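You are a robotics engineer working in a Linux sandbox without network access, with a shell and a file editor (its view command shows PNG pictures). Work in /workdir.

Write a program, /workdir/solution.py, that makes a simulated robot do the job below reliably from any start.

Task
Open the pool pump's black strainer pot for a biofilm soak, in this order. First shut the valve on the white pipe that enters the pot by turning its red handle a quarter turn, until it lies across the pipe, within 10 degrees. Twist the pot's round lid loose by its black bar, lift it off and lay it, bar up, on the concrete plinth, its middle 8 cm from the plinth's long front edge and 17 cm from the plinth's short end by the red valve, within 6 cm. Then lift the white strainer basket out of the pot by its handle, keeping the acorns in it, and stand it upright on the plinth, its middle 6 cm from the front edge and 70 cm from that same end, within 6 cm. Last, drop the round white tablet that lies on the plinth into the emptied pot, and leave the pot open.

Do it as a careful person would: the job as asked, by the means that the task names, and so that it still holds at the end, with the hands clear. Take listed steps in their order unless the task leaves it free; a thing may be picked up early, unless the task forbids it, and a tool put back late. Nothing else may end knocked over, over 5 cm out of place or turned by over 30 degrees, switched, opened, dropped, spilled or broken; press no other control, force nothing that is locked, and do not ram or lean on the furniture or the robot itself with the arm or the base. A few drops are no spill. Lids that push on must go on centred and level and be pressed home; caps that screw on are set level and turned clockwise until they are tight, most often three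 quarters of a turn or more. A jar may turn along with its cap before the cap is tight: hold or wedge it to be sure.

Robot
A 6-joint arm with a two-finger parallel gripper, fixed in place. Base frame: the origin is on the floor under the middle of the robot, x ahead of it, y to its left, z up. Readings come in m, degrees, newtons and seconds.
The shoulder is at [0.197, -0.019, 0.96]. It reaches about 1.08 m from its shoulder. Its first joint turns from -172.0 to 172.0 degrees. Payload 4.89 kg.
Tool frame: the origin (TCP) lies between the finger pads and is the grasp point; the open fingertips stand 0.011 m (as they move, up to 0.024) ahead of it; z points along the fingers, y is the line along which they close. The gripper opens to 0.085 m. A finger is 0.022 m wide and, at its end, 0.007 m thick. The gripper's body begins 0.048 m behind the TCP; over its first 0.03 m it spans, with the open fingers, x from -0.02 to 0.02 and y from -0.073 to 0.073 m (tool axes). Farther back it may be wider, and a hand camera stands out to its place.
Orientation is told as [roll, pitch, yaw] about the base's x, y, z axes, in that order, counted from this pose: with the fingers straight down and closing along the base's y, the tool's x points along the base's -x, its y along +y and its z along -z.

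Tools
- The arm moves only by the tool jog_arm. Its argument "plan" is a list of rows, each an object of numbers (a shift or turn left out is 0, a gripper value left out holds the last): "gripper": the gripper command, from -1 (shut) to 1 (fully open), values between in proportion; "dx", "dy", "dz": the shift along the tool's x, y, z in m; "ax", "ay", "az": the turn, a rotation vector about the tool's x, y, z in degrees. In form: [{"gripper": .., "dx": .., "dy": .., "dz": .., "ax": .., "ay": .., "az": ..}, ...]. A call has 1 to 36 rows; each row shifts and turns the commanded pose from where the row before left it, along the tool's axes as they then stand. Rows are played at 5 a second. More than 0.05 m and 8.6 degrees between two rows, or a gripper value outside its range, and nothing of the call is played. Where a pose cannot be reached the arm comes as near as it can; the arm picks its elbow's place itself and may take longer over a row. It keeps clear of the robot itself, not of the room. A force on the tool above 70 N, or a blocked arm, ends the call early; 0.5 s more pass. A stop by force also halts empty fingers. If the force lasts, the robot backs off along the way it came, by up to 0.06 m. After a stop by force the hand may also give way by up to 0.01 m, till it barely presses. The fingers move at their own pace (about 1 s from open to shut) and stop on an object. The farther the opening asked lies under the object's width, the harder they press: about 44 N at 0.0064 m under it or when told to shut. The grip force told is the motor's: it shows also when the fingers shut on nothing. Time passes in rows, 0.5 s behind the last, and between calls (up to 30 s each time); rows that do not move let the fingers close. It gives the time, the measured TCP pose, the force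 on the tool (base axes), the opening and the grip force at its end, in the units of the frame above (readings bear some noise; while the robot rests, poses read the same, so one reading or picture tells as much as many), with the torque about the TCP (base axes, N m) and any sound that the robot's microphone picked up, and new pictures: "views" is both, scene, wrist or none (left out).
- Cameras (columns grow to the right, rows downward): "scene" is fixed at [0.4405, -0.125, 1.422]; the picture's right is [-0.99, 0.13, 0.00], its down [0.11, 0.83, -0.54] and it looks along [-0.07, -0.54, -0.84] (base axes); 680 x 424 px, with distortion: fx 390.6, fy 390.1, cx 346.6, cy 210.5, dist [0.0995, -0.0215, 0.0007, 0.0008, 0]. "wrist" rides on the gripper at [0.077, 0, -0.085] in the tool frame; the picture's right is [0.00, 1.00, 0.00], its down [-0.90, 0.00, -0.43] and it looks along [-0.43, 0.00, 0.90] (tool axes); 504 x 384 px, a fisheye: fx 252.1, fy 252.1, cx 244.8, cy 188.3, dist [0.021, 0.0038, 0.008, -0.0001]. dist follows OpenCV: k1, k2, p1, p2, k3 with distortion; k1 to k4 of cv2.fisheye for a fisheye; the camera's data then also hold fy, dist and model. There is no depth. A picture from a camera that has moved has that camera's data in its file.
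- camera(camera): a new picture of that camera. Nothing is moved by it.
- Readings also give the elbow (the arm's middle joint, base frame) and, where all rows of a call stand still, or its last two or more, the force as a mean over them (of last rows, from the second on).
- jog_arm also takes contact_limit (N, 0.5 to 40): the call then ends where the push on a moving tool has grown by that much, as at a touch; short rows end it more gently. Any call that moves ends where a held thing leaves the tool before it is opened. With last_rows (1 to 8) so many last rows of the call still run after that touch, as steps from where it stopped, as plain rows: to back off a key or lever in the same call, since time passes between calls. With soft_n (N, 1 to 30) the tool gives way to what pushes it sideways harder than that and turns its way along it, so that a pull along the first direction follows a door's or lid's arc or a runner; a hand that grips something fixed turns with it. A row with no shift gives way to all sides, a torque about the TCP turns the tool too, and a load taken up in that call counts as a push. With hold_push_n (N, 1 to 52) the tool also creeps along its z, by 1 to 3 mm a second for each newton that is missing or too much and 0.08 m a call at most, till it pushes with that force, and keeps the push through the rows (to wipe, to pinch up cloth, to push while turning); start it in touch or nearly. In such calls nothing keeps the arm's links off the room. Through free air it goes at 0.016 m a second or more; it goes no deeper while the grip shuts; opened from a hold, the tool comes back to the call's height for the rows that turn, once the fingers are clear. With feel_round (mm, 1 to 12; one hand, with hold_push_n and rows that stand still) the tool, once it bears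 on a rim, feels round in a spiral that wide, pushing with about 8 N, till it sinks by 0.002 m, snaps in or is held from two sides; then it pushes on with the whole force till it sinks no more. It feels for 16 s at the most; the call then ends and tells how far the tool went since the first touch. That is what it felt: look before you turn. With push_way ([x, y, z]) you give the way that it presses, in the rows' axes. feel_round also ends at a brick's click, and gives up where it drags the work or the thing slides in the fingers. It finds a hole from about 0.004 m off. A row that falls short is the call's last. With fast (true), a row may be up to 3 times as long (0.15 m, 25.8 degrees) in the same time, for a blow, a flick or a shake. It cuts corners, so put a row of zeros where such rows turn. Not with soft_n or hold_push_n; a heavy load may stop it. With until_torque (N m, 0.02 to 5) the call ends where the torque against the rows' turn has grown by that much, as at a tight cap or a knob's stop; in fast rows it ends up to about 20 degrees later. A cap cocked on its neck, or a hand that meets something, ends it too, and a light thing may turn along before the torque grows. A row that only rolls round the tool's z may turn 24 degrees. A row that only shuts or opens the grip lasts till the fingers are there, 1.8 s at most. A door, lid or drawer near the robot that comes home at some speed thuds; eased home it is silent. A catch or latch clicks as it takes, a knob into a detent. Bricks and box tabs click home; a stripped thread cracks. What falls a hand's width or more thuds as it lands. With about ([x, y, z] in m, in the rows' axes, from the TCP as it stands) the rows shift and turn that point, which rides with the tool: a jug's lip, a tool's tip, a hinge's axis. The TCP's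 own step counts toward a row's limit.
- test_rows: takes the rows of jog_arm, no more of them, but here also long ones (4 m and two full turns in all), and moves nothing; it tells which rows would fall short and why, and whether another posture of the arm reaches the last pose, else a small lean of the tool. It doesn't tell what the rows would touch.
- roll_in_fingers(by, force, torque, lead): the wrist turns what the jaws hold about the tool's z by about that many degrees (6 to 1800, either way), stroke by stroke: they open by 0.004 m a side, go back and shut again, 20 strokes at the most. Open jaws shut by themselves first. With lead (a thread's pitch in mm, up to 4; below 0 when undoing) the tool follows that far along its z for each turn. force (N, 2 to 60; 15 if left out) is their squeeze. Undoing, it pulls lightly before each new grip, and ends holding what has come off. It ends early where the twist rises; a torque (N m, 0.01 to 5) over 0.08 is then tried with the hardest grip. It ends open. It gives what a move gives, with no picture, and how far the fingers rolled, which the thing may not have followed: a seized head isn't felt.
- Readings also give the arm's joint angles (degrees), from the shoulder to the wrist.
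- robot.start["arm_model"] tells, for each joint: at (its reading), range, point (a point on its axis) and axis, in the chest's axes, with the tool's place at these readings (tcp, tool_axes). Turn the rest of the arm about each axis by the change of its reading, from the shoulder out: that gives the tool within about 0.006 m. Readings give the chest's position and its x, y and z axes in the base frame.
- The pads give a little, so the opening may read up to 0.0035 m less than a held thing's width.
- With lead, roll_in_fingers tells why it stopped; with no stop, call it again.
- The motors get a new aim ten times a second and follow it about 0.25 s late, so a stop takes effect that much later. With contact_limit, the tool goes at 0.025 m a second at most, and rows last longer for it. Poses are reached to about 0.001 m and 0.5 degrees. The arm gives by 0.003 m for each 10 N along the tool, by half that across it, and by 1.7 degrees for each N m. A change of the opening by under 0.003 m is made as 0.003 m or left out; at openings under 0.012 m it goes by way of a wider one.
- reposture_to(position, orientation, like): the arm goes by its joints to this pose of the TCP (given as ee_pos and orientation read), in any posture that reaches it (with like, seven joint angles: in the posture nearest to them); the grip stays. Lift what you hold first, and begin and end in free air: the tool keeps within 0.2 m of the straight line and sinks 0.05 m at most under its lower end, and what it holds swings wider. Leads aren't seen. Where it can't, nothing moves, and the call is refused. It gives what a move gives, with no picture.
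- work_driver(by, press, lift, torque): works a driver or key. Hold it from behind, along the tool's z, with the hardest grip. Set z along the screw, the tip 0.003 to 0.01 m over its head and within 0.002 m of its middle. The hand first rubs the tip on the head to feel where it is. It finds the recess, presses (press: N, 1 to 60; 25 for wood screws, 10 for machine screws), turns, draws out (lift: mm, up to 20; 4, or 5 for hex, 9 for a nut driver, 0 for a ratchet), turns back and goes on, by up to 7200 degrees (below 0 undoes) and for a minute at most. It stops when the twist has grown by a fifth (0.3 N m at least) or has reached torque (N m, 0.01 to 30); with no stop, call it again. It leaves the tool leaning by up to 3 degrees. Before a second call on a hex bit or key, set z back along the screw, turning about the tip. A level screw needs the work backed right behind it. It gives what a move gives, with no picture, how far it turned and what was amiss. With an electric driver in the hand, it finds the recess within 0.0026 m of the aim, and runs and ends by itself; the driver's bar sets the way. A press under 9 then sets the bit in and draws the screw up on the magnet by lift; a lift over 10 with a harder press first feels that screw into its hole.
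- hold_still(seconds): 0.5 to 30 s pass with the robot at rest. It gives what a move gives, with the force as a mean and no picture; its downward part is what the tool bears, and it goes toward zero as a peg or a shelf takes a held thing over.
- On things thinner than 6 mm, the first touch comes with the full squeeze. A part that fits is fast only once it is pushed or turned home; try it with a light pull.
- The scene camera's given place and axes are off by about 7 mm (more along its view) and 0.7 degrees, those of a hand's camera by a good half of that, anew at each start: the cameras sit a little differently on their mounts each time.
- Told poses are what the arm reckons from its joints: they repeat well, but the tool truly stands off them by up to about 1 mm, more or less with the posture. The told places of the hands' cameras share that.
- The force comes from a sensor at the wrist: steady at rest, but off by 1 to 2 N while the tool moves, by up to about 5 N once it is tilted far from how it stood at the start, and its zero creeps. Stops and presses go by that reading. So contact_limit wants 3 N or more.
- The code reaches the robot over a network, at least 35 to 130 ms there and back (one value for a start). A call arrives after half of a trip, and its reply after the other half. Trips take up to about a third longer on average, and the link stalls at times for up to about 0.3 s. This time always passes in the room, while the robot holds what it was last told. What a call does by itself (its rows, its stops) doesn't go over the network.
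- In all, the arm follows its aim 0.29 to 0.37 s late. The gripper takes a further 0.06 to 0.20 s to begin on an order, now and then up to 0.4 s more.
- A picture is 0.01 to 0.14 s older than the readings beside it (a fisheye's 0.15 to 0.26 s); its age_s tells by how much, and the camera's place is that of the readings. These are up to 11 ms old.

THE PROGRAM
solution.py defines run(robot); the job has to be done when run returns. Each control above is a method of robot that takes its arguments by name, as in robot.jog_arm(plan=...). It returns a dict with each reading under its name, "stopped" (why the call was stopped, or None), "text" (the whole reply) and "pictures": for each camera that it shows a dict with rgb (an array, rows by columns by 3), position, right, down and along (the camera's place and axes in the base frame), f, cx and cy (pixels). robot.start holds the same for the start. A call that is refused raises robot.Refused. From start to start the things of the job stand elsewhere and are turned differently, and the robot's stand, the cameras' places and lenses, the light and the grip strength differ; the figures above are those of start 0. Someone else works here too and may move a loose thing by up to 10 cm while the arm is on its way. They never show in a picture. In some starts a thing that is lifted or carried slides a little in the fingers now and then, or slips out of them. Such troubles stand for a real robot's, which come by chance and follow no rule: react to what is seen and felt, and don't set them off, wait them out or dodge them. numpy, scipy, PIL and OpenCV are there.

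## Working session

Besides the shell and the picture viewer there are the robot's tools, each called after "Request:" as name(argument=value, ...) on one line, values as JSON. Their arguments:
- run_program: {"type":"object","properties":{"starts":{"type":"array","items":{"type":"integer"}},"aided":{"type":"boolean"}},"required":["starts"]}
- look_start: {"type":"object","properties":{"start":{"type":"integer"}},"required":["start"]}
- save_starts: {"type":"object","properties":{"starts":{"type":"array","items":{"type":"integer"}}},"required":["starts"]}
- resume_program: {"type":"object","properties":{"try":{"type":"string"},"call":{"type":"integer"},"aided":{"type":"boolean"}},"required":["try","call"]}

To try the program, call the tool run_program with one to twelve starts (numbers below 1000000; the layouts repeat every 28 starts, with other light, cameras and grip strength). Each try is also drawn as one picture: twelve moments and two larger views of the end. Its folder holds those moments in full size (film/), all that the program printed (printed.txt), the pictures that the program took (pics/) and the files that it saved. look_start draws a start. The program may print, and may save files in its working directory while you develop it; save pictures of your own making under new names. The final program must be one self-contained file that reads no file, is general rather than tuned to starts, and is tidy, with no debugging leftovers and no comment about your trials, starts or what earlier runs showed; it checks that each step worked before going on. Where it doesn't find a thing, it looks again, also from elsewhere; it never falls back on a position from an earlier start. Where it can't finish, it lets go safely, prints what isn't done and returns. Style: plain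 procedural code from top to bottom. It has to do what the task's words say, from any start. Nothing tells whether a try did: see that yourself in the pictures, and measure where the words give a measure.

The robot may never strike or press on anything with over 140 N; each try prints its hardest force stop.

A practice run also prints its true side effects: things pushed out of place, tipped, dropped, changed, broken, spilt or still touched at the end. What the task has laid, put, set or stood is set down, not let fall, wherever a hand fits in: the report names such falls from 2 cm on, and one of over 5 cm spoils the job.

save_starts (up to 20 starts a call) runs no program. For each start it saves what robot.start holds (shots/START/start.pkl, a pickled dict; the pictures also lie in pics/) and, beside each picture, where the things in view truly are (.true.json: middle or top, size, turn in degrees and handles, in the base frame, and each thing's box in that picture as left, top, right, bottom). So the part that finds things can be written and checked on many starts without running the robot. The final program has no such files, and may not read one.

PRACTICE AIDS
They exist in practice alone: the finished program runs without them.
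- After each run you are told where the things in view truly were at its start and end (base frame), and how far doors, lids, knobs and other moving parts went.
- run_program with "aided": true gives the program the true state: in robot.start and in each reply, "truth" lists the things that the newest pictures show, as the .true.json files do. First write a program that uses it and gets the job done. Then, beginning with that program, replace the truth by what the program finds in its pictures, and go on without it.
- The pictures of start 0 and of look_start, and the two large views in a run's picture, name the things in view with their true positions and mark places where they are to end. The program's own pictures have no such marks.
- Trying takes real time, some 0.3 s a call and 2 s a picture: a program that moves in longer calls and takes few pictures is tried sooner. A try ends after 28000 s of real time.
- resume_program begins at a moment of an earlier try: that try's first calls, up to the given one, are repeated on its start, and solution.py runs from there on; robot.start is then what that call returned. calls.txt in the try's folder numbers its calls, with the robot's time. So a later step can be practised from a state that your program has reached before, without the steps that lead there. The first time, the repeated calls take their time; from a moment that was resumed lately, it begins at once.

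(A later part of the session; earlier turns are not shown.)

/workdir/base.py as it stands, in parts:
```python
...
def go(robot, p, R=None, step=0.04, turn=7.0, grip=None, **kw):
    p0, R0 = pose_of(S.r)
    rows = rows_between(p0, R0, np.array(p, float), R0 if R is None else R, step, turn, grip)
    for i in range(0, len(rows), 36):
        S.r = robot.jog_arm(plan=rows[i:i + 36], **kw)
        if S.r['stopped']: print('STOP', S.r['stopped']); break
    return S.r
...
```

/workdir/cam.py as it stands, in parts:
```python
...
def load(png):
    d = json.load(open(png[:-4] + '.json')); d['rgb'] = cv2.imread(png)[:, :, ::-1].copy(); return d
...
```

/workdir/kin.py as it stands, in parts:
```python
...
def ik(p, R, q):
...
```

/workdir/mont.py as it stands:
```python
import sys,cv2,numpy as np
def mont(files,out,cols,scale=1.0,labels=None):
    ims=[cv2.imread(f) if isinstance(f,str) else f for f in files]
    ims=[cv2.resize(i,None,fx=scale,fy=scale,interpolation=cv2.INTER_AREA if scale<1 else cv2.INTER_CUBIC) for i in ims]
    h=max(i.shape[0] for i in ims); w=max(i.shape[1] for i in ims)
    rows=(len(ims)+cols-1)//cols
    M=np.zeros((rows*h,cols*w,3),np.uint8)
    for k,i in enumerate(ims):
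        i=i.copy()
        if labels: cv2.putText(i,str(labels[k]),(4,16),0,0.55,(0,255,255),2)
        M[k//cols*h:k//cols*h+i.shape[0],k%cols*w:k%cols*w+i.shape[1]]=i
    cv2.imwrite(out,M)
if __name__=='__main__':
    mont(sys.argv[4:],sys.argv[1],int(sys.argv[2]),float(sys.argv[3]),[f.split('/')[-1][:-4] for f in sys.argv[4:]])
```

```bash
cd /workdir; cat > main.py <<'E'
"""Opens the pool pump's strainer pot for a soak: valve, lid, basket, tablet.

Places are counted in the pump's frame, which is measured anew on each run. Its origin lies on the
plinth under the pot's middle, u runs along the pipe to the valve, v to the plinth's front, z up.
Lengths are in metres, angles in degrees.
"""
import cv2
import numpy as np
from scipy.spatial.transform import Rotation

UP = np.array([0.0, 0.0, 1.0])

# Sizes of the pump's parts.
VALVE_U, HANDLE_Z, HANDLE_LENGTH, HANDLE_TAIL, HANDLE_WIDTH = 0.211, 0.231, 0.125, 0.04, 0.018
LID_RING_Z, LID_RING_HEIGHT, BAR_OVER_RING, BAR_WIDTH = 0.255, 0.028, 0.024, 0.016
POT_FLOOR_Z, POT_RIM_Z = 0.03, 0.245
BASKET_RIM_HEIGHT, BAIL_OVER_RIM, BAIL_WIDTH = 0.15, 0.042, 0.009
TABLET_HEIGHT, TABLET_WIDTH = 0.02, 0.05

# Round outlines as (radius, +1 if brighter outside or -1 if brighter inside).
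LID_OUTLINE = [(0.0785, -1), (0.095, 1)]
BASKET_OUTLINE = [(0.0675, -1), (0.062, 1)]
TABLET_OUTLINE = [(0.0245, -1)]

# The task's places, as distances from the plinth's (short end, front edge).
LID_GOAL, BASKET_GOAL = (0.17, 0.08), (0.70, 0.06)

FULL_OPENING, SHUT_TIP = 0.085, 0.024
GIVE = np.array([0.00015, 0.00015, 0.0003])  # how far the arm yields to a newton, tool axes
ATTEMPTS = 4

state = {}  # the last readings, the pump's frame and the wrist camera's mounting error


# ---------------------------------------------------------------- geometry

def heading(degrees):
    angle = np.radians(degrees)
    return np.stack([np.cos(angle), np.sin(angle), 0 * angle], -1)


def bearing(vector):
    return np.degrees(np.arctan2(vector[1], vector[0]))


def wrap(angle, low, period=360):
    return (angle - low) % period + low


def pump_axes():
    return np.column_stack([heading(state['yaw']), heading(state['yaw'] + 90), UP])


def at(u, v, z):
    return state['origin'] + pump_axes() @ [u, v, z]


def local(point):
    return (point - state['origin']) @ pump_axes()


def hand(side, tilt=0.0):
    """Tool axes with the fingers down, the camera at the angle `side` from u, leaning that way by `tilt`."""
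    return Rotation.from_euler('ZY', [state['yaw'] + side, tilt], degrees=True).as_matrix() @ np.diag([1, -1, -1])


def goal_of(distances):
    return np.array([state['end'] - distances[0], state['front'] - distances[1]])


# ---------------------------------------------------------------- motion

def tool_pose():
    turn = Rotation.from_euler('xyz', state['reading']['orientation'], degrees=True).as_matrix()
    return np.array(state['reading']['ee_pos']), turn @ np.diag([-1, 1, -1])


def hand_side():
    return wrap(bearing(tool_pose()[1][:, 0]) - state['yaw'], -135)


def holds(width):
    return abs(state['reading']['finger_gap'] - width) < max(0.004, 0.15 * width)


def jog(robot, rows, **options):
    """Plays the rows; tells whether they all ran."""
    for first in range(0, len(rows), 36):
        state['reading'] = robot.jog_arm(plan=rows[first:first + 36], **options)
        if state['reading']['stopped']:
            return False
    return True


def row_of(shift, turn=(0, 0, 0)):
    return dict(zip(('dx', 'dy', 'dz', 'ax', 'ay', 'az'), map(float, [*shift, *turn])))


def glide(robot, goal, axes=None, speed=0.2, **options):
    """Goes straight toward a pose; tells whether it arrived."""
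    start, start_axes = tool_pose()
    turn = Rotation.from_matrix(start_axes.T @ (start_axes if axes is None else axes)).as_rotvec(degrees=True)
    count = 1 + int(max(np.linalg.norm(goal - start) * 5 / speed, np.linalg.norm(turn) / min(7, 50 * speed + 1)))
    rows = [row_of((goal - start) / count @ start_axes @ Rotation.from_rotvec(turn * k / count, degrees=True).as_matrix(),
                   turn / count) for k in range(count)]
    return jog(robot, rows, **options) and np.linalg.norm(tool_pose()[0] - goal) < 0.008


def move(robot, goal, axes=None, speed=0.2):
    if not glide(robot, goal, axes, speed) and not glide(robot, goal, axes, 0.025, contact_limit=10):
        raise RuntimeError('the arm is blocked or cannot reach')


def feel(robot, goal, speed=0.025, limit=6):
    """Goes slowly toward a place; tells whether it touched something on the way."""
    glide(robot, goal, speed=speed, contact_limit=limit)
    return bool(state['reading']['stopped'])


def set_opening(robot, width):
    jog(robot, [{'gripper': 2 * width / FULL_OPENING - 1}])


def relief(free_way=np.zeros(3)):
    """A row that yields to the force on the hand, except along the way in which it works."""
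    force = np.array(state['reading']['force'])
    force -= free_way * (force @ free_way)
    return row_of(np.clip(0.7 * GIVE * (force @ tool_pose()[1]), -0.004, 0.004))


def carry(robot, stops, width, speed=0.1):
    """Takes the held thing through (place, axes) stops; tells whether it is still in the hand."""
    for goal, axes in stops:
        arrived = glide(robot, goal, axes, speed)
        if not holds(width):
            return False
        if not arrived:
            move(robot, goal, axes, 0.05)
    return holds(width)


def rise(robot, z):
    here = tool_pose()[0]
    if local(here)[2] < z:
        move(robot, here + (z - local(here)[2]) * UP, speed=0.12)


def travel(robot, goal, side):
    """Takes the empty hand to a place above the pump's parts, swinging the camera round by the front."""
    if abs(side - hand_side()) > 150:
        move(robot, tool_pose()[0], hand((side + hand_side()) / 2))
    move(robot, goal, hand(side))


# ---------------------------------------------------------------- pictures

def camera_axes(picture):
    return np.column_stack([picture['right'], picture['down'], picture['along']])


def look(robot):
    jog(robot, [{}], views='wrist')
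    picture = dict(state['reading']['pictures']['wrist'])
    picture['position'] = picture['position'] + camera_axes(picture) @ state['mount_error']
    return picture


def sample(picture, points):
    """The colours that the wrist camera sees at an array of points."""
    x, y, z = np.moveaxis((points - picture['position']) @ camera_axes(picture), -1, 0)
    off_axis = np.hypot(x, y) + 1e-9
    angle = np.arctan2(off_axis, z)
    scale = angle * np.polyval([*picture['dist'][::-1], 1], angle ** 2) / off_axis
    columns, rows = picture['cx'] + picture['f'] * x * scale, picture['cy'] + picture['fy'] * y * scale
    maps = [values.reshape(-1, z.shape[-1]).astype(np.float32) for values in (columns, rows)]
    colours = cv2.remap(picture['rgb'].astype(np.float32), *maps, cv2.INTER_LINEAR, borderMode=cv2.BORDER_REPLICATE)
    return colours.reshape(points.shape)


def whiteness(picture, points):
    return np.log(sample(picture, points).min(-1) + 20)


def level_grid(middle, reach, pitch):
    steps = np.arange(-round(reach / pitch), round(reach / pitch) + 1) * pitch
    return middle + np.stack([*np.meshgrid(steps, steps), np.zeros((len(steps), len(steps)))], -1)


def red_patch(colours):
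    red, green, blue = np.moveaxis(colours.astype(float), -1, 0)
    mask = red > 1.7 * np.maximum(green, blue) + 8
    count, labels, stats, _ = cv2.connectedComponentsWithStats(mask.astype(np.uint8))
    return labels == 1 + np.argmax(stats[1:, cv2.CC_STAT_AREA]) if count > 1 else mask


def red_ray(picture):
    """The line of sight to the red handle as (camera place, direction), or None."""
    rows, columns = np.nonzero(red_patch(picture['rgb']))
    if len(rows) < 25:
        return None
    lens = np.array([[picture['f'], 0, picture['cx']], [0, picture['fy'], picture['cy']], [0, 0, 1]])
    model = cv2.fisheye if picture['model'] == 'fisheye' else cv2
    pixel = np.array([[[columns.mean(), rows.mean()]]])
    ray = camera_axes(picture) @ [*model.undistortPoints(pixel, lens, np.array(picture['dist'], float)).ravel(), 1]
    return np.array(picture['position']), ray / np.linalg.norm(ray)


def crossing(rays):
    """The point where lines of sight meet, or None if they do not fix one."""
    across = [np.eye(3) - np.outer(way, way) for _, way in rays]
    if len(rays) < 2 or np.linalg.eigvalsh(sum(across))[0] < 0.04:
        return None
    point = np.linalg.solve(sum(across), sum(a @ eye for a, (eye, _) in zip(across, rays)))
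    return point if max(np.linalg.norm(a @ (point - eye)) for a, (eye, _) in zip(across, rays)) < 0.05 else None


def find_handle(picture, near):
    """The red handle's hub and the bearing of its long arm, or None."""
    grid = level_grid(near, 0.2, 0.001)
    points = grid[red_patch(sample(picture, grid))]
    if len(points) < 800:
        return None
    middle = points.mean(0)
    way = np.linalg.eigh(np.cov(points.T))[1][:, -1]
    if sum(np.percentile((points - middle) @ way, [1, 99])) < 0:
        way = -way
    along = (points - middle) @ way
    low, high = np.percentile(along, [1, 99])
    if not 0.8 < (high - low) / HANDLE_LENGTH < 1.25:
        return None
    tail, tip = [points[abs((along - low) / (high - low) - share) < 0.08].mean(0) for share in (0.08, 0.85)]
    way = heading(bearing(tip - tail))
    centre = tail + way * ((middle - tail) @ way + (low + high) / 2)
    return centre - way * (HANDLE_LENGTH / 2 - HANDLE_TAIL), bearing(way)


def match_outline(picture, near, reach, outline):
    """How well (0 to 1) and where a level round outline fits best, within reach of a point."""
    pitch = 0.002
    size = max(radius for radius, _ in outline) + 2 * pitch
    grid = level_grid(near, reach + size, pitch)
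    slope = np.stack(np.gradient(cv2.GaussianBlur(whiteness(picture, grid), (0, 0), 1.0))[::-1])
    slope /= np.hypot(*slope) + 0.015
    offsets = level_grid(0, size, pitch)
    distance = np.linalg.norm(offsets, axis=-1) + 1e-9
    weight = sum(sign * np.exp(-((distance - radius) / pitch) ** 2) for radius, sign in outline)
    score = sum(cv2.filter2D(slope[k], -1, weight * offsets[..., k] / distance) for k in (0, 1)) / abs(weight).sum()
    score[np.linalg.norm(grid - near, axis=-1) > reach] = 0
    best = np.unravel_index(score.argmax(), score.shape)
    return score[best], grid[best]


def fit_circle(picture, middle, radius, sign):
    """The middle and radius of the round edge that lies near the given one."""
    ways = heading(np.arange(0, 360, 4.0))
    for span in (0.006, 0.003):
        radii = radius + np.arange(-span, span, 0.00025)
        profiles = sample(picture, middle + radii[:, None] * ways[:, None]).min(-1)
        slope = sign * np.gradient(cv2.GaussianBlur(profiles, (0, 0), 3, sigmaY=0.5), axis=1)
        points = ways[:, :2] * radii[slope.argmax(1), None]
        keep = slope.max(1) >= min(0.4 * np.median(slope.max(1)), np.median(slope.max(1)))
        for _ in range(4):
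            terms = np.c_[2 * points, np.ones(len(points))]
            x, y, rest = np.linalg.lstsq(terms[keep], (points[keep] ** 2).sum(1), rcond=None)[0]
            radius = np.sqrt(rest + x * x + y * y)
            miss = abs(np.linalg.norm(points - [x, y], axis=1) - radius)
            keep = miss <= 2.5 * np.median(miss) + 0.0002
        middle = middle + [x, y, 0]
    return middle, radius


def find_round(picture, near, reach, outline, least, rises=(0,)):
    """The middle of a round outline, its height taken from its apparent size; or None."""
    score, middle = max((match_outline(picture, near + dz * UP, reach, outline) for dz in rises), key=lambda m: m[0])
    print('   round', outline[0][0], round(score, 2))  # DEV
    if score < least:
        return None
    middle, radius = fit_circle(picture, middle, *outline[0])
    return picture['position'] + (middle - picture['position']) * outline[0][0] / radius


def find_bar(picture, middle, length, width, sign):
    """The middle and bearing of a bright (sign 1) or dark (-1) level bar near a point, or None."""
    turns, offsets = np.arange(0, 180, 1.0), np.arange(-0.03, 0.0301, 0.001)
    points = (middle + offsets[:, None, None] * heading(turns + 90)[:, None, None]
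              + np.linspace(-length / 2, length / 2, 25)[:, None] * heading(turns)[:, None, None])
    inner = 2 * round(width / 0.002) - 1
    kernel = np.r_[[-1 / 6] * 3, 0, np.ones(inner) / inner, 0, [-1 / 6] * 3]
    score = cv2.filter2D(sign * whiteness(picture, points).mean(-1), -1, kernel[None])
    score[:, abs(offsets) > 0.012] = 0
    turn, offset = np.unravel_index(score.argmax(), score.shape)
    print('   bar', round(score.max(), 2), turns[turn], round(offsets[offset], 3))  # DEV
    if score.max() < 0.12:
        return None
    return middle + offsets[offset] * heading(turns[turn] + 90), turns[turn]


def find_edge(picture, start, end, outward):
    """How far outward from a line on the plinth its edge lies, or None."""
    offsets = np.arange(0, 0.2, 0.002)
    points = np.linspace(start, end, 60)[:, None] + offsets[:, None] * outward
    image = cv2.GaussianBlur(np.log(sample(picture, points) + 20), (0, 0), 1.2)
    step = np.linalg.norm(np.median(image[:, 4:] - image[:, :-4], axis=0), axis=-1)
    print('   edge', round(step.max(), 3), round(np.median(step), 3))  # DEV
    return offsets[step.argmax() + 2] if step.max() > 4 * np.median(step) else None


def find_lid(picture, near, reach, rises=(0,)):
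    """The middle of the lid's ring and the bearing of its bar, or None."""
    ring = find_round(picture, near, reach, LID_OUTLINE, 0.25, rises)
    bar = ring is not None and find_bar(picture, ring + (BAR_OVER_RING - 0.004) * UP, 0.11, BAR_WIDTH, -1)
    return (ring, bar[1]) if bar else None


def find_basket(picture, near, reach, rises=(0,)):
    """The middle of the top of the basket's bail and its bearing, or None."""
    rim = find_round(picture, near, reach, BASKET_OUTLINE, 0.25, rises)
    return None if rim is None else find_bar(picture, rim + BAIL_OVER_RIM * UP, 0.07, BAIL_WIDTH, 1)


def find_tablet(picture, near, reach):
    """The middle of the top of the tablet, lying at the height of `near`; or None."""
    score, middle = match_outline(picture, near, reach, TABLET_OUTLINE)
    print('   tablet', round(score, 2), local(middle).round(3))  # DEV
    return fit_circle(picture, middle, *TABLET_OUTLINE[0])[0] if score > 0.6 else None


# ---------------------------------------------------------------- survey

def spot_valve(robot):
    """Finds the red handle roughly, swinging the hand round the base until two views agree on it."""
    start, axes = tool_pose()
    rays = [red_ray(picture) for picture in robot.start['pictures'].values()]
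    for swing in (25, 50, 75, 0, -25, -50, None):
        point = crossing([ray for ray in rays if ray])
        if point is not None:
            return point
        if swing is None:
            raise RuntimeError('the red valve handle is not to be seen')
        while abs(wrap(bearing(start) + swing - bearing(tool_pose()[0]), -180)) > 2:
            now = bearing(tool_pose()[0])
            way = now + np.clip(wrap(bearing(start) + swing - now, -180), -25, 25)
            move(robot, 0.5 * heading(way) + start[2] * UP, hand(way + 180 - state['yaw']))
        rays = [red_ray(robot.camera(camera='scene')['pictures']['scene']),
                *[ray for ray in rays[1:] if ray][-2:], red_ray(look(robot))]


def find_pump(robot):
    """Sets the pump's frame roughly from the valve and the lid."""
    valve = spot_valve(robot)
    inward = bearing(-valve)
    for back, height in ((0.08, 0.27), (0.02, 0.3), (0.14, 0.33)):
        move(robot, valve + back * heading(inward) + height * UP, hand(inward - state['yaw']))
        picture = look(robot)
        handle = find_handle(picture, valve)
        lid = handle and find_lid(picture, handle[0] + (LID_RING_Z - HANDLE_Z) * UP, VALVE_U + 0.06,
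                                  np.arange(-0.05, 0.051, 0.01))
        handle = lid and find_handle(picture, valve + (lid[0][2] - LID_RING_Z + HANDLE_Z - valve[2]) * UP)
        if handle and abs(np.linalg.norm(handle[0] - lid[0]) - VALVE_U) < 0.03:
            state.update(origin=lid[0] - LID_RING_Z * UP, yaw=bearing(handle[0] - lid[0]))
            return
    raise RuntimeError('the strainer pot is not to be seen')


def calibrate(robot):
    """Fixes the pot's place and the camera's mounting error from two sides of the lid and a touch on its bar."""
    views = []
    for side in (90, 0, 45, -45):
        travel(robot, at(0, 0, 0.36), side)
        picture = look(robot)
        lid = find_lid(picture, at(0, 0, LID_RING_Z), 0.05, (-0.012, 0, 0.012))
        if lid:
            views.append((lid[0], camera_axes(picture)))
        if len(views) == 2:
            break
    else:
        raise RuntimeError('the lid is not to be seen')
    terms = np.vstack([np.c_[np.eye(3)[:, :2], -axes] for _, axes in views])
    seen = np.concatenate([ring for ring, _ in views])
    heights = np.tile(UP, 2)
    ring = np.linalg.lstsq(terms, seen - heights * seen[2], rcond=None)[0]
    state['origin'] = np.array([*ring[:2], seen[2] - LID_RING_Z])

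    set_opening(robot, 0)
    bar_top = LID_RING_Z + BAR_OVER_RING + SHUT_TIP
    move(robot, at(0, 0, bar_top + 0.025), speed=0.08)
    if not feel(robot, at(0, 0, bar_top - 0.018), 0.01, 4):
        raise RuntimeError("the lid's bar is not where it was seen")
    ring_z = tool_pose()[0][2] - SHUT_TIP - BAR_OVER_RING
    fit = np.linalg.lstsq(terms, seen - heights * ring_z, rcond=None)[0]
    state.update(origin=np.array([*fit[:2], ring_z - LID_RING_Z]), mount_error=fit[2:])
    rise(robot, 0.36)
    set_opening(robot, FULL_OPENING)


def measure_plinth(robot):
    """Sets the pipe's direction and finds the plinth's front edge and short end."""
    for u, v, z in ((0.22, 0.03, 0.44), (0.28, 0.0, 0.38), (0.16, 0.08, 0.48)):
        travel(robot, at(u, v, z), 90)
        picture = look(robot)
        handle = find_handle(picture, at(VALVE_U, 0, HANDLE_Z))
        if not handle:
            continue
        state['yaw'] = bearing(handle[0] - state['origin'])
        along, forward, _ = pump_axes().T
        front = find_edge(picture, at(0.1, 0.1, 0), at(0.36, 0.1, 0), forward)
        end = find_edge(picture, at(0.37, 0.06, 0), at(0.37, 0.18, 0), along)
        if front and end:
            state.update(front=0.1 + front, end=0.37 + end)
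            return
    raise RuntimeError("the plinth's edges are not to be seen")


# ---------------------------------------------------------------- valve

def read_valve(robot):
    """The valve's hub and its handle's angle from the pipe (0 open, -90 shut)."""
    for side, z in ((135, 0.34), (90, 0.38), (180, 0.4)):
        travel(robot, at(VALVE_U, 0, z) - 0.06 * hand(side)[:, 0], side)
        handle = find_handle(look(robot), at(VALVE_U, 0, HANDLE_Z))
        if handle:
            return handle[0], wrap(handle[1] - state['yaw'], -180)
    raise RuntimeError('the red valve handle is not to be seen')


def turn_handle(robot, hub):
    """Swings the gripped handle clockwise about its hub until it lies across the pipe."""
    for _ in range(10):
        position, axes = tool_pose()
        arm = bearing(position - hub)
        left = wrap(arm - state['yaw'], -180) + 89.5
        if left < 1 or np.linalg.norm(state['reading']['force']) > 55:
            return
        rows = [relief(heading(arm + 90))] + [{'az': float(min(left, 15) / 4)}] * 4
        if not jog(robot, rows, about=[*map(float, ((hub - position) @ axes)[:2]), 0.0]):
            return


def shut_valve(robot):
    for attempt in range(ATTEMPTS + 1):
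        hub, angle = read_valve(robot)
        print('   valve', local(hub).round(4), round(angle, 1))  # DEV
        if abs(angle + 90) < 6:
            return
        if attempt == ATTEMPTS:
            raise RuntimeError('the valve does not shut')
        grasp = hub + 0.055 * heading(state['yaw'] + angle) + 0.006 * UP
        set_opening(robot, 0.05)
        travel(robot, grasp + 0.045 * UP, angle + 180)
        if not feel(robot, grasp):
            set_opening(robot, 0)
            if holds(HANDLE_WIDTH):
                turn_handle(robot, hub)
            set_opening(robot, 0.05)
        rise(robot, 0.32)


# ---------------------------------------------------------------- lid and basket

def set_down(robot, u, v, grasp_z, width):
    """Lowers the held thing until the plinth bears it, and lets go."""
    touched = feel(robot, at(u, v, grasp_z - 0.012), 0.015)
    print('   down', touched, (local(tool_pose()[0]) - [u, v, grasp_z]).round(4))  # DEV
    if holds(width) and not touched:
        raise RuntimeError('the plinth is not felt under the held thing')
    set_opening(robot, width + 0.025)


def locate_lid(robot, first):
    """Looks for the lid on the pot and on the plinth, beginning at a likely (u, v)."""
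    for u, v in (first, (0, 0), goal_of(LID_GOAL), (0.1, 0.15)):
        on_pot = np.hypot(u, v) < 0.06
        travel(robot, at(u, v, 0.36), 0 if on_pot else 90)
        z = LID_RING_Z if on_pot else LID_RING_HEIGHT
        lid = find_lid(look(robot), at(u, v, z), 0.06 if on_pot else 0.15, (0, 0.01, 0.02))
        if lid:
            return lid
    raise RuntimeError('the lid is not to be seen')


def twist_lid(robot):
    """Turns the gripped lid anticlockwise as far as the camera has room; tells whether it then comes up."""
    for _ in range(18):
        left = 125 - hand_side()
        if left < 2 or not jog(robot, [relief()] + [{'az': -float(min(left, 15) / 3)}] * 3):
            break
    jog(robot, [relief()])
    return holds(BAR_WIDTH) and not feel(robot, tool_pose()[0] + 0.015 * UP, 0.015, 12)


def lay_lid(robot):
    goal = goal_of(LID_GOAL)
    spot = goal + [-0.012, 0.016]  # leaves room by the pipe's elbow
    lane = max(spot[1], 0.16)  # passes the valve's body
    likely = (0, 0)
    for attempt in range(2 * ATTEMPTS + 1):
        ring, bar = locate_lid(robot, likely)
        u, v, z = local(ring)
        print('   lid', local(ring).round(4), bar)  # DEV
        on_pot = z > LID_RING_Z / 2
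        if not on_pot and np.hypot(u - goal[0], v - goal[1]) < 0.045:
            return
        if attempt == 2 * ATTEMPTS:
            raise RuntimeError('the lid does not come to its place')
        set_opening(robot, 0.045)
        grasp = ring + (BAR_OVER_RING + 0.002) * UP
        travel(robot, at(u, v, 0.34), wrap(bar - state['yaw'], -80 if on_pot else 0, 180))
        move(robot, grasp + 0.04 * UP, speed=0.1)
        feel(robot, grasp)
        set_opening(robot, 0)
        likely = (u, v)
        if holds(BAR_WIDTH) and (not on_pot or twist_lid(robot)):
            laid = LID_RING_HEIGHT + BAR_OVER_RING + 0.002
            high = 0.345 if on_pot else laid + 0.04
            stops = [(at(u, v, high), None), (at(spot[0], lane, high), hand(90)),
                     (at(spot[0], lane, laid + 0.05), None), (at(*spot, laid + 0.035), None)]
            if carry(robot, stops, BAR_WIDTH):
                set_down(robot, *spot, laid, BAR_WIDTH)
            likely = local(tool_pose()[0])[:2]
        set_opening(robot, 0.045)
        rise(robot, 0.34)


def locate_basket(robot, first):
    """Looks for the basket in the pot and on the plinth, beginning at a likely (u, v)."""
    for u, v in (first, (0, 0), (-0.05, 0.15), goal_of(BASKET_GOAL)):
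        in_pot = np.hypot(u, v) < 0.06
        over_pump(robot, u, v, 0.33, 0 if in_pot else 90)
        z = BASKET_RIM_HEIGHT + (POT_FLOOR_Z if in_pot else 0)
        basket = find_basket(look(robot), at(u, v, z), 0.03 if in_pot else 0.12, (-0.008, 0, 0.008))
        if basket:
            return basket
    raise RuntimeError('the basket is not to be seen')


def over_pump(robot, u, v, z, side):
    """Travels above the pump's parts, in front of the upright pipe behind the pot."""
    from_u, from_v, from_z = local(tool_pose()[0])
    if min(u, from_u) < -0.06 and min(v, from_v) < 0.1:
        travel(robot, at(0, 0.16, max(z, from_z)), 90)
    travel(robot, at(u, v, z), side)


def stand_basket(robot):
    goal = goal_of(BASKET_GOAL)
    spot = np.array([goal[0] + 0.015, max(goal[1], 0.158)])  # leaves room by the motor and the tablet
    lane = spot[1] + 0.008
    likely = (0, 0)
    for attempt in range(ATTEMPTS + 1):
        bail, turn = locate_basket(robot, likely)
        u, v, z = local(bail)
        print('   basket', local(bail).round(4), turn)  # DEV
        in_pot = np.hypot(u, v) < 0.06
        if not in_pot and np.hypot(u - goal[0], v - goal[1]) < 0.045:
            return
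        if attempt == ATTEMPTS:
            raise RuntimeError('the basket does not come to its place')
        stood = BASKET_RIM_HEIGHT + BAIL_OVER_RIM
        z = stood + (POT_FLOOR_Z if in_pot else 0)
        set_opening(robot, 0.036)
        travel(robot, at(u, v, z + 0.05), wrap(turn - state['yaw'], -60 if in_pot else 0, 180))
        feel(robot, at(u, v, z), limit=4)
        set_opening(robot, 0)
        likely = (u, v)
        if holds(BAIL_WIDTH):
            high = stood + (POT_RIM_Z + 0.035 if in_pot else 0.04)
            stops = [(at(u, v, high), None), (at(u, lane, high), hand(90)),
                     (at(spot[0], lane, stood + 0.06), None), (at(*spot, stood + 0.03), None)]
            if in_pot:
                stops.insert(2, (at(-0.16, lane + 0.01, high - 0.03), None))
            if carry(robot, stops, BAIL_WIDTH, 0.08):
                set_down(robot, *spot, stood, BAIL_WIDTH)
            likely = local(tool_pose()[0])[:2]
        set_opening(robot, 0.036)
        rise(robot, 0.3)
        state['basket'] = spot


# ---------------------------------------------------------------- tablet

def hand_balls(opening):
    """The hand as balls (x, y, z, radius) in tool axes: fingertips first, then fingers, body and camera."""
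    half = opening / 2
    pairs = [(0.007, half + 0.003, 0.013, 0.005), (-0.007, half + 0.003, 0.013, 0.005), (0, half + 0.004, -0.012, 0.012),
             (0, half + 0.012, -0.04, 0.018), (0, 0.054, -0.065, 0.021), (0, 0.054, -0.095, 0.021),
             (0.08, 0.008, -0.098, 0.025)]
    body = [(0, 0, -0.1, 0.04), (0, 0, -0.14, 0.043), (0, 0, -0.18, 0.043), (0, 0, -0.24, 0.065)]
    return np.array([(x, side * y, z, r) for x, y, z, r in pairs for side in (1, -1)] + body)


def room_around(points):
    """The distances from points (pump frame) to the pump's parts, the tablet feeder and the basket."""
    u, v, z = np.moveaxis(points, -1, 0)

    def outside(*gaps):
        return np.linalg.norm(np.maximum(gaps, 0), axis=0) + np.minimum(np.max(gaps, axis=0), 0)

    lying = [(-0.328, 0.138, 0.083), (-0.14, 0.05, 0.097)]  # motor and impeller case: middle, half length, radius
    standing = [(0, 0, 0.085, 0.25), (-0.62, 0.1, 0.055, 0.31), (-0.62, 0.172, 0.03, 0.16),  # u, v, radius, height
                (*state['basket'], 0.073, 0.2)]
    return np.min([outside(abs(u - middle) - half, np.hypot(v, z - 0.12) - radius) for middle, half, radius in lying]
                  + [outside(np.hypot(u - a, v - b) - radius, z - height) for a, b, radius, height in standing]
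                  + [outside(abs(u + 0.262) - 0.162, abs(v) - 0.07, z - 0.04)], axis=0)


def spare_reach(robot, position, axes):
    """How much farther the arm could stretch with the tool at this pose."""
    model = robot.start['arm_model']
    joints, lift_axis = np.array(model['point']), np.array(model['axis'][1])
    tcp, tool_z = np.array(model['tcp']), np.array(model['tool_axes'][2])

    def in_plane(vector):
        return np.linalg.norm(vector - lift_axis * (vector @ lift_axis))

    longest = in_plane(joints[3] - joints[1]) + in_plane(joints[4] - joints[3])
    hand_length = (tcp - joints[5]) @ tool_z
    offset = (joints[5] - joints[0]) @ lift_axis
    wrist_link = in_plane(tcp - hand_length * tool_z - joints[4])
    wrist = position - hand_length * axes[:, 2] - robot.start['chest position'] - joints[0]
    lift_axis = heading(bearing(wrist) + np.degrees(np.arccos(offset / np.hypot(*wrist[:2]))))
    link = np.cross(axes[:, 2], lift_axis)
    return longest - in_plane(wrist - wrist_link * link / np.linalg.norm(link))


def plan_tablet_grasp(robot, top, opening):
    """The pose that takes the tablet with the most room around the hand and with reach to spare."""
    balls = hand_balls(opening)
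    best = (0.0, None)
    for side in range(30, 151, 10):
        for tilt in range(0, 46, 5):
            axes = hand(side, tilt)
            lowest_corner = axes @ [0.011 * (tilt > 0), 0, 0.02]
            position = top - (TABLET_HEIGHT - 0.003) * UP - lowest_corner + 0.0001 * tilt * heading(state['yaw'] + side)
            points = local(position + balls[:, :3] @ axes.T - np.array([0, 0.04, 0.08])[:, None, None] * axes[:, 2])
            over_plinth = np.hypot(np.maximum(points[0, :, 1] - state['front'], 0), points[0, :, 2]) - balls[:, 3]
            room = min((room_around(points) - balls[:, 3]).min(), over_plinth[6:].min())
            reach = spare_reach(robot, position, axes) - 0.006
            score = min(room, reach, 0.02) + 0.1 * (min(room, 0.04) + min(reach, 0.04)) - 0.00005 * tilt
            if min(room, reach) > 0 and (best[1] is None or score > best[0]):
                best = (score, (position, axes))
                dev = (side, tilt, round(room, 4), round(reach, 4))  # DEV
    print('   plan', best[1] and dev)  # DEV
    return best[1]


def locate_tablet(robot):
    """Looks along the plinth's front for the tablet."""
    for u, v in ((-0.38, 0.19), (-0.3, 0.22), (-0.05, 0.17), (0.15, 0.15)):
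        over_pump(robot, u, v, 0.31, 90)
        top = find_tablet(look(robot), at(u, 0.12, TABLET_HEIGHT), 0.25)
        if top is not None:
            return top
    raise RuntimeError('the tablet is not to be seen')


def pick_tablet(robot, top):
    """Takes the tablet and raises it above the basket; tells whether it is in the hand."""
    opening = 0.072
    grasp = plan_tablet_grasp(robot, top, opening)
    if grasp is None:
        raise RuntimeError('the hand cannot get at the tablet')
    position, axes = grasp
    ready = position - 0.08 * axes[:, 2]
    u, v, _ = local(ready)
    above = at(u, max(v, 0.2), 0.31)
    set_opening(robot, opening)
    move(robot, above, axes)
    move(robot, ready, speed=0.12)
    seen = find_tablet(look(robot), top, 0.04)
    if seen is not None and np.linalg.norm(seen - top) < 0.008:
        print('   shift', (seen - top).round(4))  # DEV
        move(robot, position - 0.04 * axes[:, 2], speed=0.08)
        if feel(robot, position, limit=5):
            jog(robot, [{'dz': -0.003}])
        set_opening(robot, 0)
        if not holds(TABLET_WIDTH):
            set_opening(robot, opening)
        move(robot, ready, speed=0.06)
    move(robot, above, speed=0.1)
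    return holds(TABLET_WIDTH)


def tablet_in_pot(robot):
    for side in (0, 90):
        over_pump(robot, *(-0.055 * heading(side)[:2]), 0.33, side)
        points = level_grid(at(0, 0, POT_FLOOR_Z + TABLET_HEIGHT), 0.075, 0.002)
        inside = np.linalg.norm(points - points.mean((0, 1)), axis=-1) < 0.072
        shade = whiteness(look(robot), points)[inside]
        area = (shade > np.median(shade) + 0.5).sum() * 0.002 ** 2
        print('   in pot', area, np.median(shade), shade.max())  # DEV
        if area > 0.0005:
            return True
    return False


def drop_tablet(robot):
    for _ in range(2 * ATTEMPTS):
        top = locate_tablet(robot)
        print('   tablet at', local(top).round(4))  # DEV
        if not pick_tablet(robot, top):
            continue
        stops = [(at(-0.3, 0.18, 0.31), hand(90)), (at(0, 0.16, 0.31), None), (at(0, 0, 0.3), None)]
        if carry(robot, stops, TABLET_WIDTH):
            feel(robot, at(0, 0, POT_RIM_Z - 0.02))
        set_opening(robot, 0.064)
        rise(robot, 0.31)
        if tablet_in_pot(robot):
            return
    raise RuntimeError('the tablet does not come into the pot')


# ---------------------------------------------------------------- the job

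def survey(robot):
    find_pump(robot)
    print('   rough', state['origin'].round(4), state['yaw'])  # DEV
    calibrate(robot)
    measure_plinth(robot)
    print('   fine', state['origin'].round(4), round(state['yaw'], 2), state['mount_error'].round(4), state['front'], state['end'])  # DEV


def run(robot):
    state.clear()
    state.update(reading=robot.start, yaw=0.0, mount_error=np.zeros(3))
    steps = [('finding the pump', survey), ('shutting the valve', shut_valve), ('laying the lid aside', lay_lid),
             ('standing the basket aside', stand_basket), ('dropping the tablet in', drop_tablet)]
    for number, (name, step) in enumerate(steps):
        try:
            step(robot)
        except (RuntimeError, robot.Refused) as trouble:
            print(f'Stopped, as {trouble}. Not done:', ', '.join(name for name, _ in steps[number:]))
            return
        print('Done:', name)
    over_pump(robot, 0.05, 0.2, 0.42, 90)
E
cat > dbg.py <<'E'


# ======== development logging only ========
_run = run
class _Spy:
    def __init__(s, r):
        s.r = r; s.start = r.start; s.Refused = r.Refused; s.n = 0; s.f = open('calls_log.txt', 'w'); s.pics = []
    def __getattr__(s, name):
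        fn = getattr(s.r, name)
        def call(**kw):
            import inspect
            r = fn(**kw); s.n += 1
            who = '>'.join(f.function for f in inspect.stack()[1:7][::-1] if f.function not in ('run', 'jog', '<module>'))[-50:]
            if 'ee_pos' in r:
                p = np.array(r['ee_pos']); p = local(p) if 'origin' in state else p
                snd = [l for l in r['text'].split('\n') if 'sound' in l or 'heard' in l]
                print(s.n, r['time_s'], who, len(kw.get('plan', [])), p.round(4), r['orientation'], 'F', r['force'], 'T', r['ft_torque'], 'gap', r['finger_gap'], r['grasp_force'], 'el', r['joint angles'][3], r['joint angles'][6], snd or '', r['stopped'] or '', file=s.f, flush=True)
                if r['stopped'] and 'changed by as much' not in r['stopped'] or snd: print('   !!', s.n, who, r['stopped'], snd)
            if r.get('pictures'):
                T = [t for t in r.get('truth') or [] if 'centre' in t and t['name'] not in ('pump plinth',)]
                if 'origin' in state:
                    print('      truth', [(t['name'][-6:], local(np.array(t['centre'])).round(3).tolist(), t.get('yaw', t.get('now')), t.get('tilt')) for t in T if t['name'] not in ('acorn', 'feeder cap', 'feed valve')], file=s.f, flush=True)
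                s.pics.append((s.n, who, {k: np.array(v) if k != 'reading' else None for k, v in state.items()}, r['pictures'], T))
            return r
        return call
def run(robot):
    import pickle
    spy = _Spy(robot)
    try: _run(spy)
    finally: pickle.dump(spy.pics, open('pics.pkl', 'wb'))
E
cat > t2.py <<'E'
import main as M, pickle, json, numpy as np, time, types
for s in range(20):
    d=pickle.load(open(f'shots/{s}/start.pkl','rb'))
    T={}
    for c in ('scene','wrist'):
        for t in json.load(open(f'shots/{s}/pics/000_{c}.true.json'))['things']:
            if 'centre' in t: T[t['name']]=np.array(t['centre'])
    M.state.update(origin=np.r_[T['strainer lid'][:2],0.42],yaw=45.,front=0.2,end=0.43,basket=np.array([-0.255,0.158]))
    t=time.time(); print(s,M.local(T['pool tablet']).round(3),end=' ')
    g=M.plan_tablet_grasp(types.SimpleNamespace(start=d),T['pool tablet']+0.01*M.UP,0.072)
from kin import *
q,e=ik(*g,[-105.9, 66.8, 0.0, 48.1, 114.6, 90.0, -61.0]); print(q,e,0.817*(1-np.cos(np.radians(q[3]/2))),time.time()-t, M.hand(90,30).round(2))
E
python3 t2.py
```

```text
0 [-0.448  0.148  0.01 ]    plan (60, 40, np.float64(0.0137), np.float64(0.0016))
1 [-0.389  0.161  0.01 ]    plan (110, 45, np.float64(0.0191), np.float64(0.0312))
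2 [-0.448  0.146  0.01 ]    plan (70, 40, np.float64(0.0294), np.float64(0.0218))
3 [-0.399  0.154  0.01 ]    plan (120, 25, np.float64(0.0258), np.float64(0.0421))
4 [-0.436  0.166  0.01 ]    plan (70, 40, np.float64(0.0252), np.float64(0.0141))
5 [-0.389  0.171  0.01 ]    plan (100, 45, np.float64(0.0184), np.float64(0.0174))
6 [-0.438  0.179  0.01 ]    plan (80, 35, np.float64(0.0395), np.float64(0.0366))
7 [-0.436  0.177  0.01 ]    plan (80, 30, np.float64(0.0352), np.float64(0.0426))
8 [-0.421  0.127  0.01 ]    plan (100, 40, np.float64(0.0312), np.float64(0.0407))
9 [-0.388  0.165  0.01 ]    plan (120, 35, np.float64(0.0199), np.float64(0.0249))
10 [-0.402  0.103  0.01 ]    plan (100, 40, np.float64(0.0089), np.float64(0.0048))
11 [-0.413  0.102  0.01 ]    plan (90, 40, np.float64(0.0101), np.float64(0.0097))
12 [-0.412  0.099  0.01 ]    plan (90, 40, np.float64(0.0089), np.float64(0.0036))
13 [-0.422  0.103  0.01 ]    plan (80, 40, np.float64(0.0073), np.float64(0.0139))
14 [-0.447  0.141  0.01 ]    plan (80, 40, np.float64(0.038), np.float64(0.0203))
15 [-0.444  0.168  0.01 ]    plan (80, 35, np.float64(0.0405), np.float64(0.04))
16 [-0.409  0.127  0.01 ]    plan (120, 25, np.float64(0.0253), np.float64(0.049))
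17 [-0.447  0.158  0.01 ]    plan (80, 20, np.float64(0.0411), np.float64(0.0428))
18 [-0.44   0.117  0.01 ]    plan (70, 35, np.float64(0.0119), np.float64(0.0157))
19 [-0.402  0.144  0.01 ]    plan (100, 45, np.float64(0.0202), np.float64(0.029))
[-109.95096834  101.96176548    0.           33.81898661  150.34052969
   46.93017195  -69.17114901] 1.0213474013625152e-05 0.03532266441460691 0.040740251541137695 [[-0.61  0.71  0.35]
 [ 0.61  0.71 -0.35]
 [-0.5  -0.   -0.87]]
```

```bash
cd /workdir; cat main.py dbg.py > solution.py
```

```text
(no output)
```

Request:
run_program(starts=[0,10], aided=true)

```text
start 0: the program ran to its end; ended at 20 s after 9 calls; force stops 0; side effects: none; picture: runs/007_start0/film.png
truly, at the start (base frame, m): suction valve middle [0.575, -0.585, 0.648], turned to 0.0 degrees (shut -90.0, open 0.0); strainer lid middle [0.417, -0.743, 0.673], turned 45.0 degrees; pump plinth middle [0.11, -1.171, 0.21], turned 45.0 degrees; strainer basket middle [0.417, -0.743, 0.549], turned 45.0 degrees; pump plinth top [0.095, -0.873, 0.42], turned 45.0 degrees; pool tablet middle [-0.004, -0.955, 0.43], turned -59.0 degrees
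truly, at the end (base frame, m): suction valve middle [0.575, -0.585, 0.648], turned to 0.0 degrees (shut -90.0, open 0.0); strainer lid middle [0.417, -0.743, 0.673], turned 45.0 degrees; pump plinth middle [0.11, -1.171, 0.21], turned 45.0 degrees; strainer basket middle [0.417, -0.743, 0.549], turned 45.0 degrees; acorn middle [0.405, -0.71, 0.462], turned 125.0 degrees; acorn middle [0.383, -0.737, 0.462], turned -175.0 degrees; acorn middle [0.452, -0.755, 0.462], turned 5.0 degrees; acorn middle [0.423, -0.779, 0.462], turned -55.0 degrees
truly, parts that move: suction valve turns from -90 (shut) to 0 (open) degrees: 0 at the start, 0 to 0 on the way, 0 at the end
   round 0.0785 0.6
   bar 0.33 45.0 -0.001
   rough [ 0.4137 -0.7084  0.4536] 41.14274488984212
   round 0.0785 0.36
   bar 0.38 45.0 -0.002
   round 0.0785 0.35
   bar 0.42 45.0 -0.012
Stopped, as the lid's bar is not where it was seen. Not done: finding the pump, shutting the valve, laying the lid aside, standing the basket aside, dropping the tablet in

start 10: the program ran to its end; ended at 22 s after 9 calls; force stops 0; side effects: none; picture: runs/007_start10/film.png
truly, at the start (base frame, m): suction valve middle [0.61, -0.549, 0.648], turned to 0.0 degrees (shut -90.0, open 0.0); strainer lid middle [0.452, -0.707, 0.673], turned 45.0 degrees; pump plinth middle [0.146, -1.136, 0.21], turned 45.0 degrees; strainer basket middle [0.452, -0.707, 0.549], turned 45.0 degrees; pump plinth top [0.131, -0.838, 0.42], turned 45.0 degrees; pool tablet middle [0.095, -0.919, 0.43], turned -177.0 degrees
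truly, at the end (base frame, m): suction valve middle [0.61, -0.549, 0.648], turned to 0.0 degrees (shut -90.0, open 0.0); strainer lid middle [0.452, -0.707, 0.673], turned 45.0 degrees; pump plinth middle [0.146, -1.136, 0.21], turned 45.0 degrees; strainer basket middle [0.452, -0.707, 0.549], turned 45.0 degrees; pump plinth top [0.131, -0.838, 0.42], turned 45.0 degrees; pool tablet middle [0.095, -0.919, 0.43], turned -177.0 degrees; acorn middle [0.487, -0.72, 0.462], turned 5.0 degrees; acorn middle [0.459, -0.744, 0.462], turned -55.0 degrees
truly, parts that move: suction valve turns from -90 (shut) to 0 (open) degrees: 0 at the start, 0 to 0 on the way, 0 at the end
   round 0.0785 0.6
   bar 0.31 46.0 -0.001
   rough [ 0.4521 -0.6799  0.4604] 41.60680440904304
   round 0.0785 0.42
   bar 0.35 46.0 0.002
   round 0.0785 0.35
   bar 0.33 45.0 -0.012
Stopped, as the lid's bar is not where it was seen. Not done: finding the pump, shutting the valve, laying the lid aside, standing the basket aside, dropping the tablet in
```

```bash
cd /workdir; cat runs/007_start0/calls_log.txt | cut -c1-220; cat > t3.py <<'E'
import main as M, pickle, numpy as np, cv2
from mont import mont
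P=pickle.load(open('runs/007_start0/pics.pkl','rb'))
ims=[]
for n,who,st,pics,T in P:
    p=pics['wrist']; ims.append(p['rgb'][:,:,::-1])
    for z in np.arange(0.63,0.73,0.01):
        s,c=M.match_outline(p,np.array([0.417,-0.743,z]),0.1,M.LID_OUTLINE); f=M.fit_circle(p,c,0.0785,-1)
        print(n,round(z,2),round(s,2),c.round(3),f[0].round(4),round(f[1],4))
mont(ims,'v/a.png',3)
E
python3 t3.py
```

```text
1 3.1 survey>find_pump>move>glide 11 [ 0.5197 -0.5303  0.9199] [-0.1, 0.0, -45.5] F [0.2, -0.2, -1.1] T [0.02, 0.03, -0.02] gap 0.0852 0.1 el 80.8 -14.5  
2 4.0 survey>find_pump>look 1 [ 0.5194 -0.5305  0.92  ] [-0.1, -0.1, -45.5] F [0.1, -0.1, -1.0] T [0.01, 0.02, -0.02] gap 0.0852 0.1 el 80.9 -14.6  
3 6.5 survey>calibrate>travel>move>glide 6 [3.000e-04 2.000e-04 3.592e-01] [0.3, 0.3, -48.9] F [0.3, 0.4, -0.8] T [-0.07, 0.05, 0.0] gap 0.0852 0.0 el 65.3 -24.4  
4 7.4 survey>calibrate>look 1 [3.000e-04 2.000e-04 3.591e-01] [0.2, 0.3, -48.9] F [0.1, 0.5, -0.8] T [-0.08, 0.03, 0.0] gap 0.0852 0.2 el 65.3 -24.4  
      truth [(' valve', [0.203, -0.013, 0.194], 0.0, None), ('er lid', [-0.02, -0.028, 0.219], 45.0, 0), ('basket', [-0.02, -0.028, 0.095], 45.0, 0), ('tablet', [-0.477, 0.089, -0.024], -59.0, 0)]
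5 10.7 survey>calibrate>travel>move>glide 13 [-2.000e-04 -1.000e-04  3.606e-01] [0.3, 0.0, -139.1] F [0.1, -0.1, -1.0] T [0.01, 0.04, -0.01] gap 0.0852 0.1 el 65.9 65.8  
6 11.6 survey>calibrate>look 1 [-2.000e-04 -1.000e-04  3.606e-01] [0.3, 0.0, -139.0] F [0.3, -0.1, -0.9] T [0.01, 0.06, 0.0] gap 0.0852 0.0 el 65.9 65.7  
      truth [(' valve', [0.203, -0.013, 0.194], 0.0, None), ('er lid', [-0.02, -0.028, 0.219], 45.0, 0), ('basket', [-0.02, -0.028, 0.095], 45.0, 0), ('tablet', [-0.477, 0.089, -0.024], -59.0, 0)]
7 13.6 survey>calibrate>set_opening 1 [0.0114 0.0179 0.3741] [0.3, 0.0, -138.9] F [0.2, -0.2, -1.3] T [0.02, 0.05, -0.01] gap 0.0 34.8 el 65.9 65.7  
8 15.1 survey>calibrate>move>glide 4 [-1.000e-04  7.000e-04  3.272e-01] [0.2, 0.0, -139.0] F [0.2, 0.9, -0.8] T [-0.16, 0.05, -0.01] gap 0.0 35.4 el 61.8 65.5  
9 20.1 survey>calibrate>feel>glide 22 [2.00e-04 9.00e-04 2.86e-01] [0.3, 0.0, -138.9] F [0.6, 0.0, -1.0] T [0.02, 0.1, 0.0] gap 0.0 35.4 el 62.4 65.5  
2 0.63 0.24 [ 0.417 -0.791  0.63 ] [ 0.4172 -0.7897  0.63  ] 0.0772
2 0.64 0.2 [ 0.391 -0.745  0.64 ] [ 0.3906 -0.7459  0.64  ] 0.0791
2 0.65 0.31 [ 0.417 -0.763  0.65 ] [ 0.4145 -0.7612  0.65  ] 0.0838
2 0.66 0.42 [ 0.419 -0.755  0.66 ] [ 0.4154 -0.7526  0.66  ] 0.0819
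2 0.67 0.41 [ 0.419 -0.745  0.67 ] [ 0.4164 -0.7443  0.67  ] 0.0798
2 0.68 0.37 [ 0.417 -0.735  0.68 ] [ 0.4179 -0.7362  0.68  ] 0.0774
2 0.69 0.42 [ 0.415 -0.723  0.69 ] [ 0.4194 -0.7281  0.69  ] 0.075
2 0.7 0.57 [ 0.413 -0.715  0.7  ] [ 0.4122 -0.7156  0.7   ] 0.0805
2 0.71 0.59 [ 0.413 -0.707  0.71 ] [ 0.4136 -0.7073  0.71  ] 0.0784
2 0.72 0.47 [ 0.413 -0.697  0.72 ] [ 0.4151 -0.6981  0.72  ] 0.0766
4 0.63 0.28 [ 0.441 -0.777  0.63 ] [ 0.4397 -0.7759  0.63  ] 0.0775
4 0.64 0.28 [ 0.439 -0.767  0.64 ] [ 0.4374 -0.7661  0.64  ] 0.0777
4 0.65 0.22 [ 0.437 -0.755  0.65 ] [ 0.4344 -0.7567  0.65  ] 0.0768
4 0.66 0.33 [ 0.425 -0.751  0.66 ] [ 0.4208 -0.7494  0.66  ] 0.0826
4 0.67 0.57 [ 0.419 -0.743  0.67 ] [ 0.4171 -0.7446  0.67  ] 0.0801
4 0.68 0.59 [ 0.413 -0.741  0.68 ] [ 0.4148 -0.7405  0.68  ] 0.0766
4 0.69 0.44 [ 0.405 -0.737  0.69 ] [ 0.4044 -0.737   0.69  ] 0.0788
4 0.7 0.38 [ 0.403 -0.723  0.7  ] [ 0.4035 -0.7238  0.7   ] 0.0785
4 0.71 0.34 [ 0.395 -0.717  0.71 ] [ 0.3957 -0.7164  0.71  ] 0.079
4 0.72 0.33 [ 0.417 -0.735  0.72 ] [ 0.4183 -0.7353  0.72  ] 0.0778
6 0.63 0.2 [ 0.375 -0.781  0.63 ] [ 0.3747 -0.7801  0.63  ] 0.0788
6 0.64 0.2 [ 0.423 -0.753  0.64 ] [ 0.4216 -0.7525  0.64  ] 0.0782
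6 0.65 0.2 [ 0.423 -0.749  0.65 ] [ 0.4194 -0.7499  0.65  ] 0.0789
6 0.66 0.37 [ 0.417 -0.747  0.66 ] [ 0.4151 -0.7477  0.66  ] 0.0814
6 0.67 0.65 [ 0.415 -0.743  0.67 ] [ 0.4145 -0.7432  0.67  ] 0.0803
6 0.68 0.67 [ 0.415 -0.741  0.68 ] [ 0.417  -0.7394  0.68  ] 0.0768
6 0.69 0.44 [ 0.415 -0.741  0.69 ] [ 0.4148 -0.7411  0.69  ] 0.0781
6 0.7 0.28 [ 0.411 -0.723  0.7  ] [ 0.4115 -0.724   0.7   ] 0.0794
6 0.71 0.36 [ 0.417 -0.715  0.71 ] [ 0.4175 -0.7153  0.71  ] 0.0786
6 0.72 0.31 [ 0.417 -0.709  0.72 ] [ 0.4158 -0.711   0.72  ] 0.078
```

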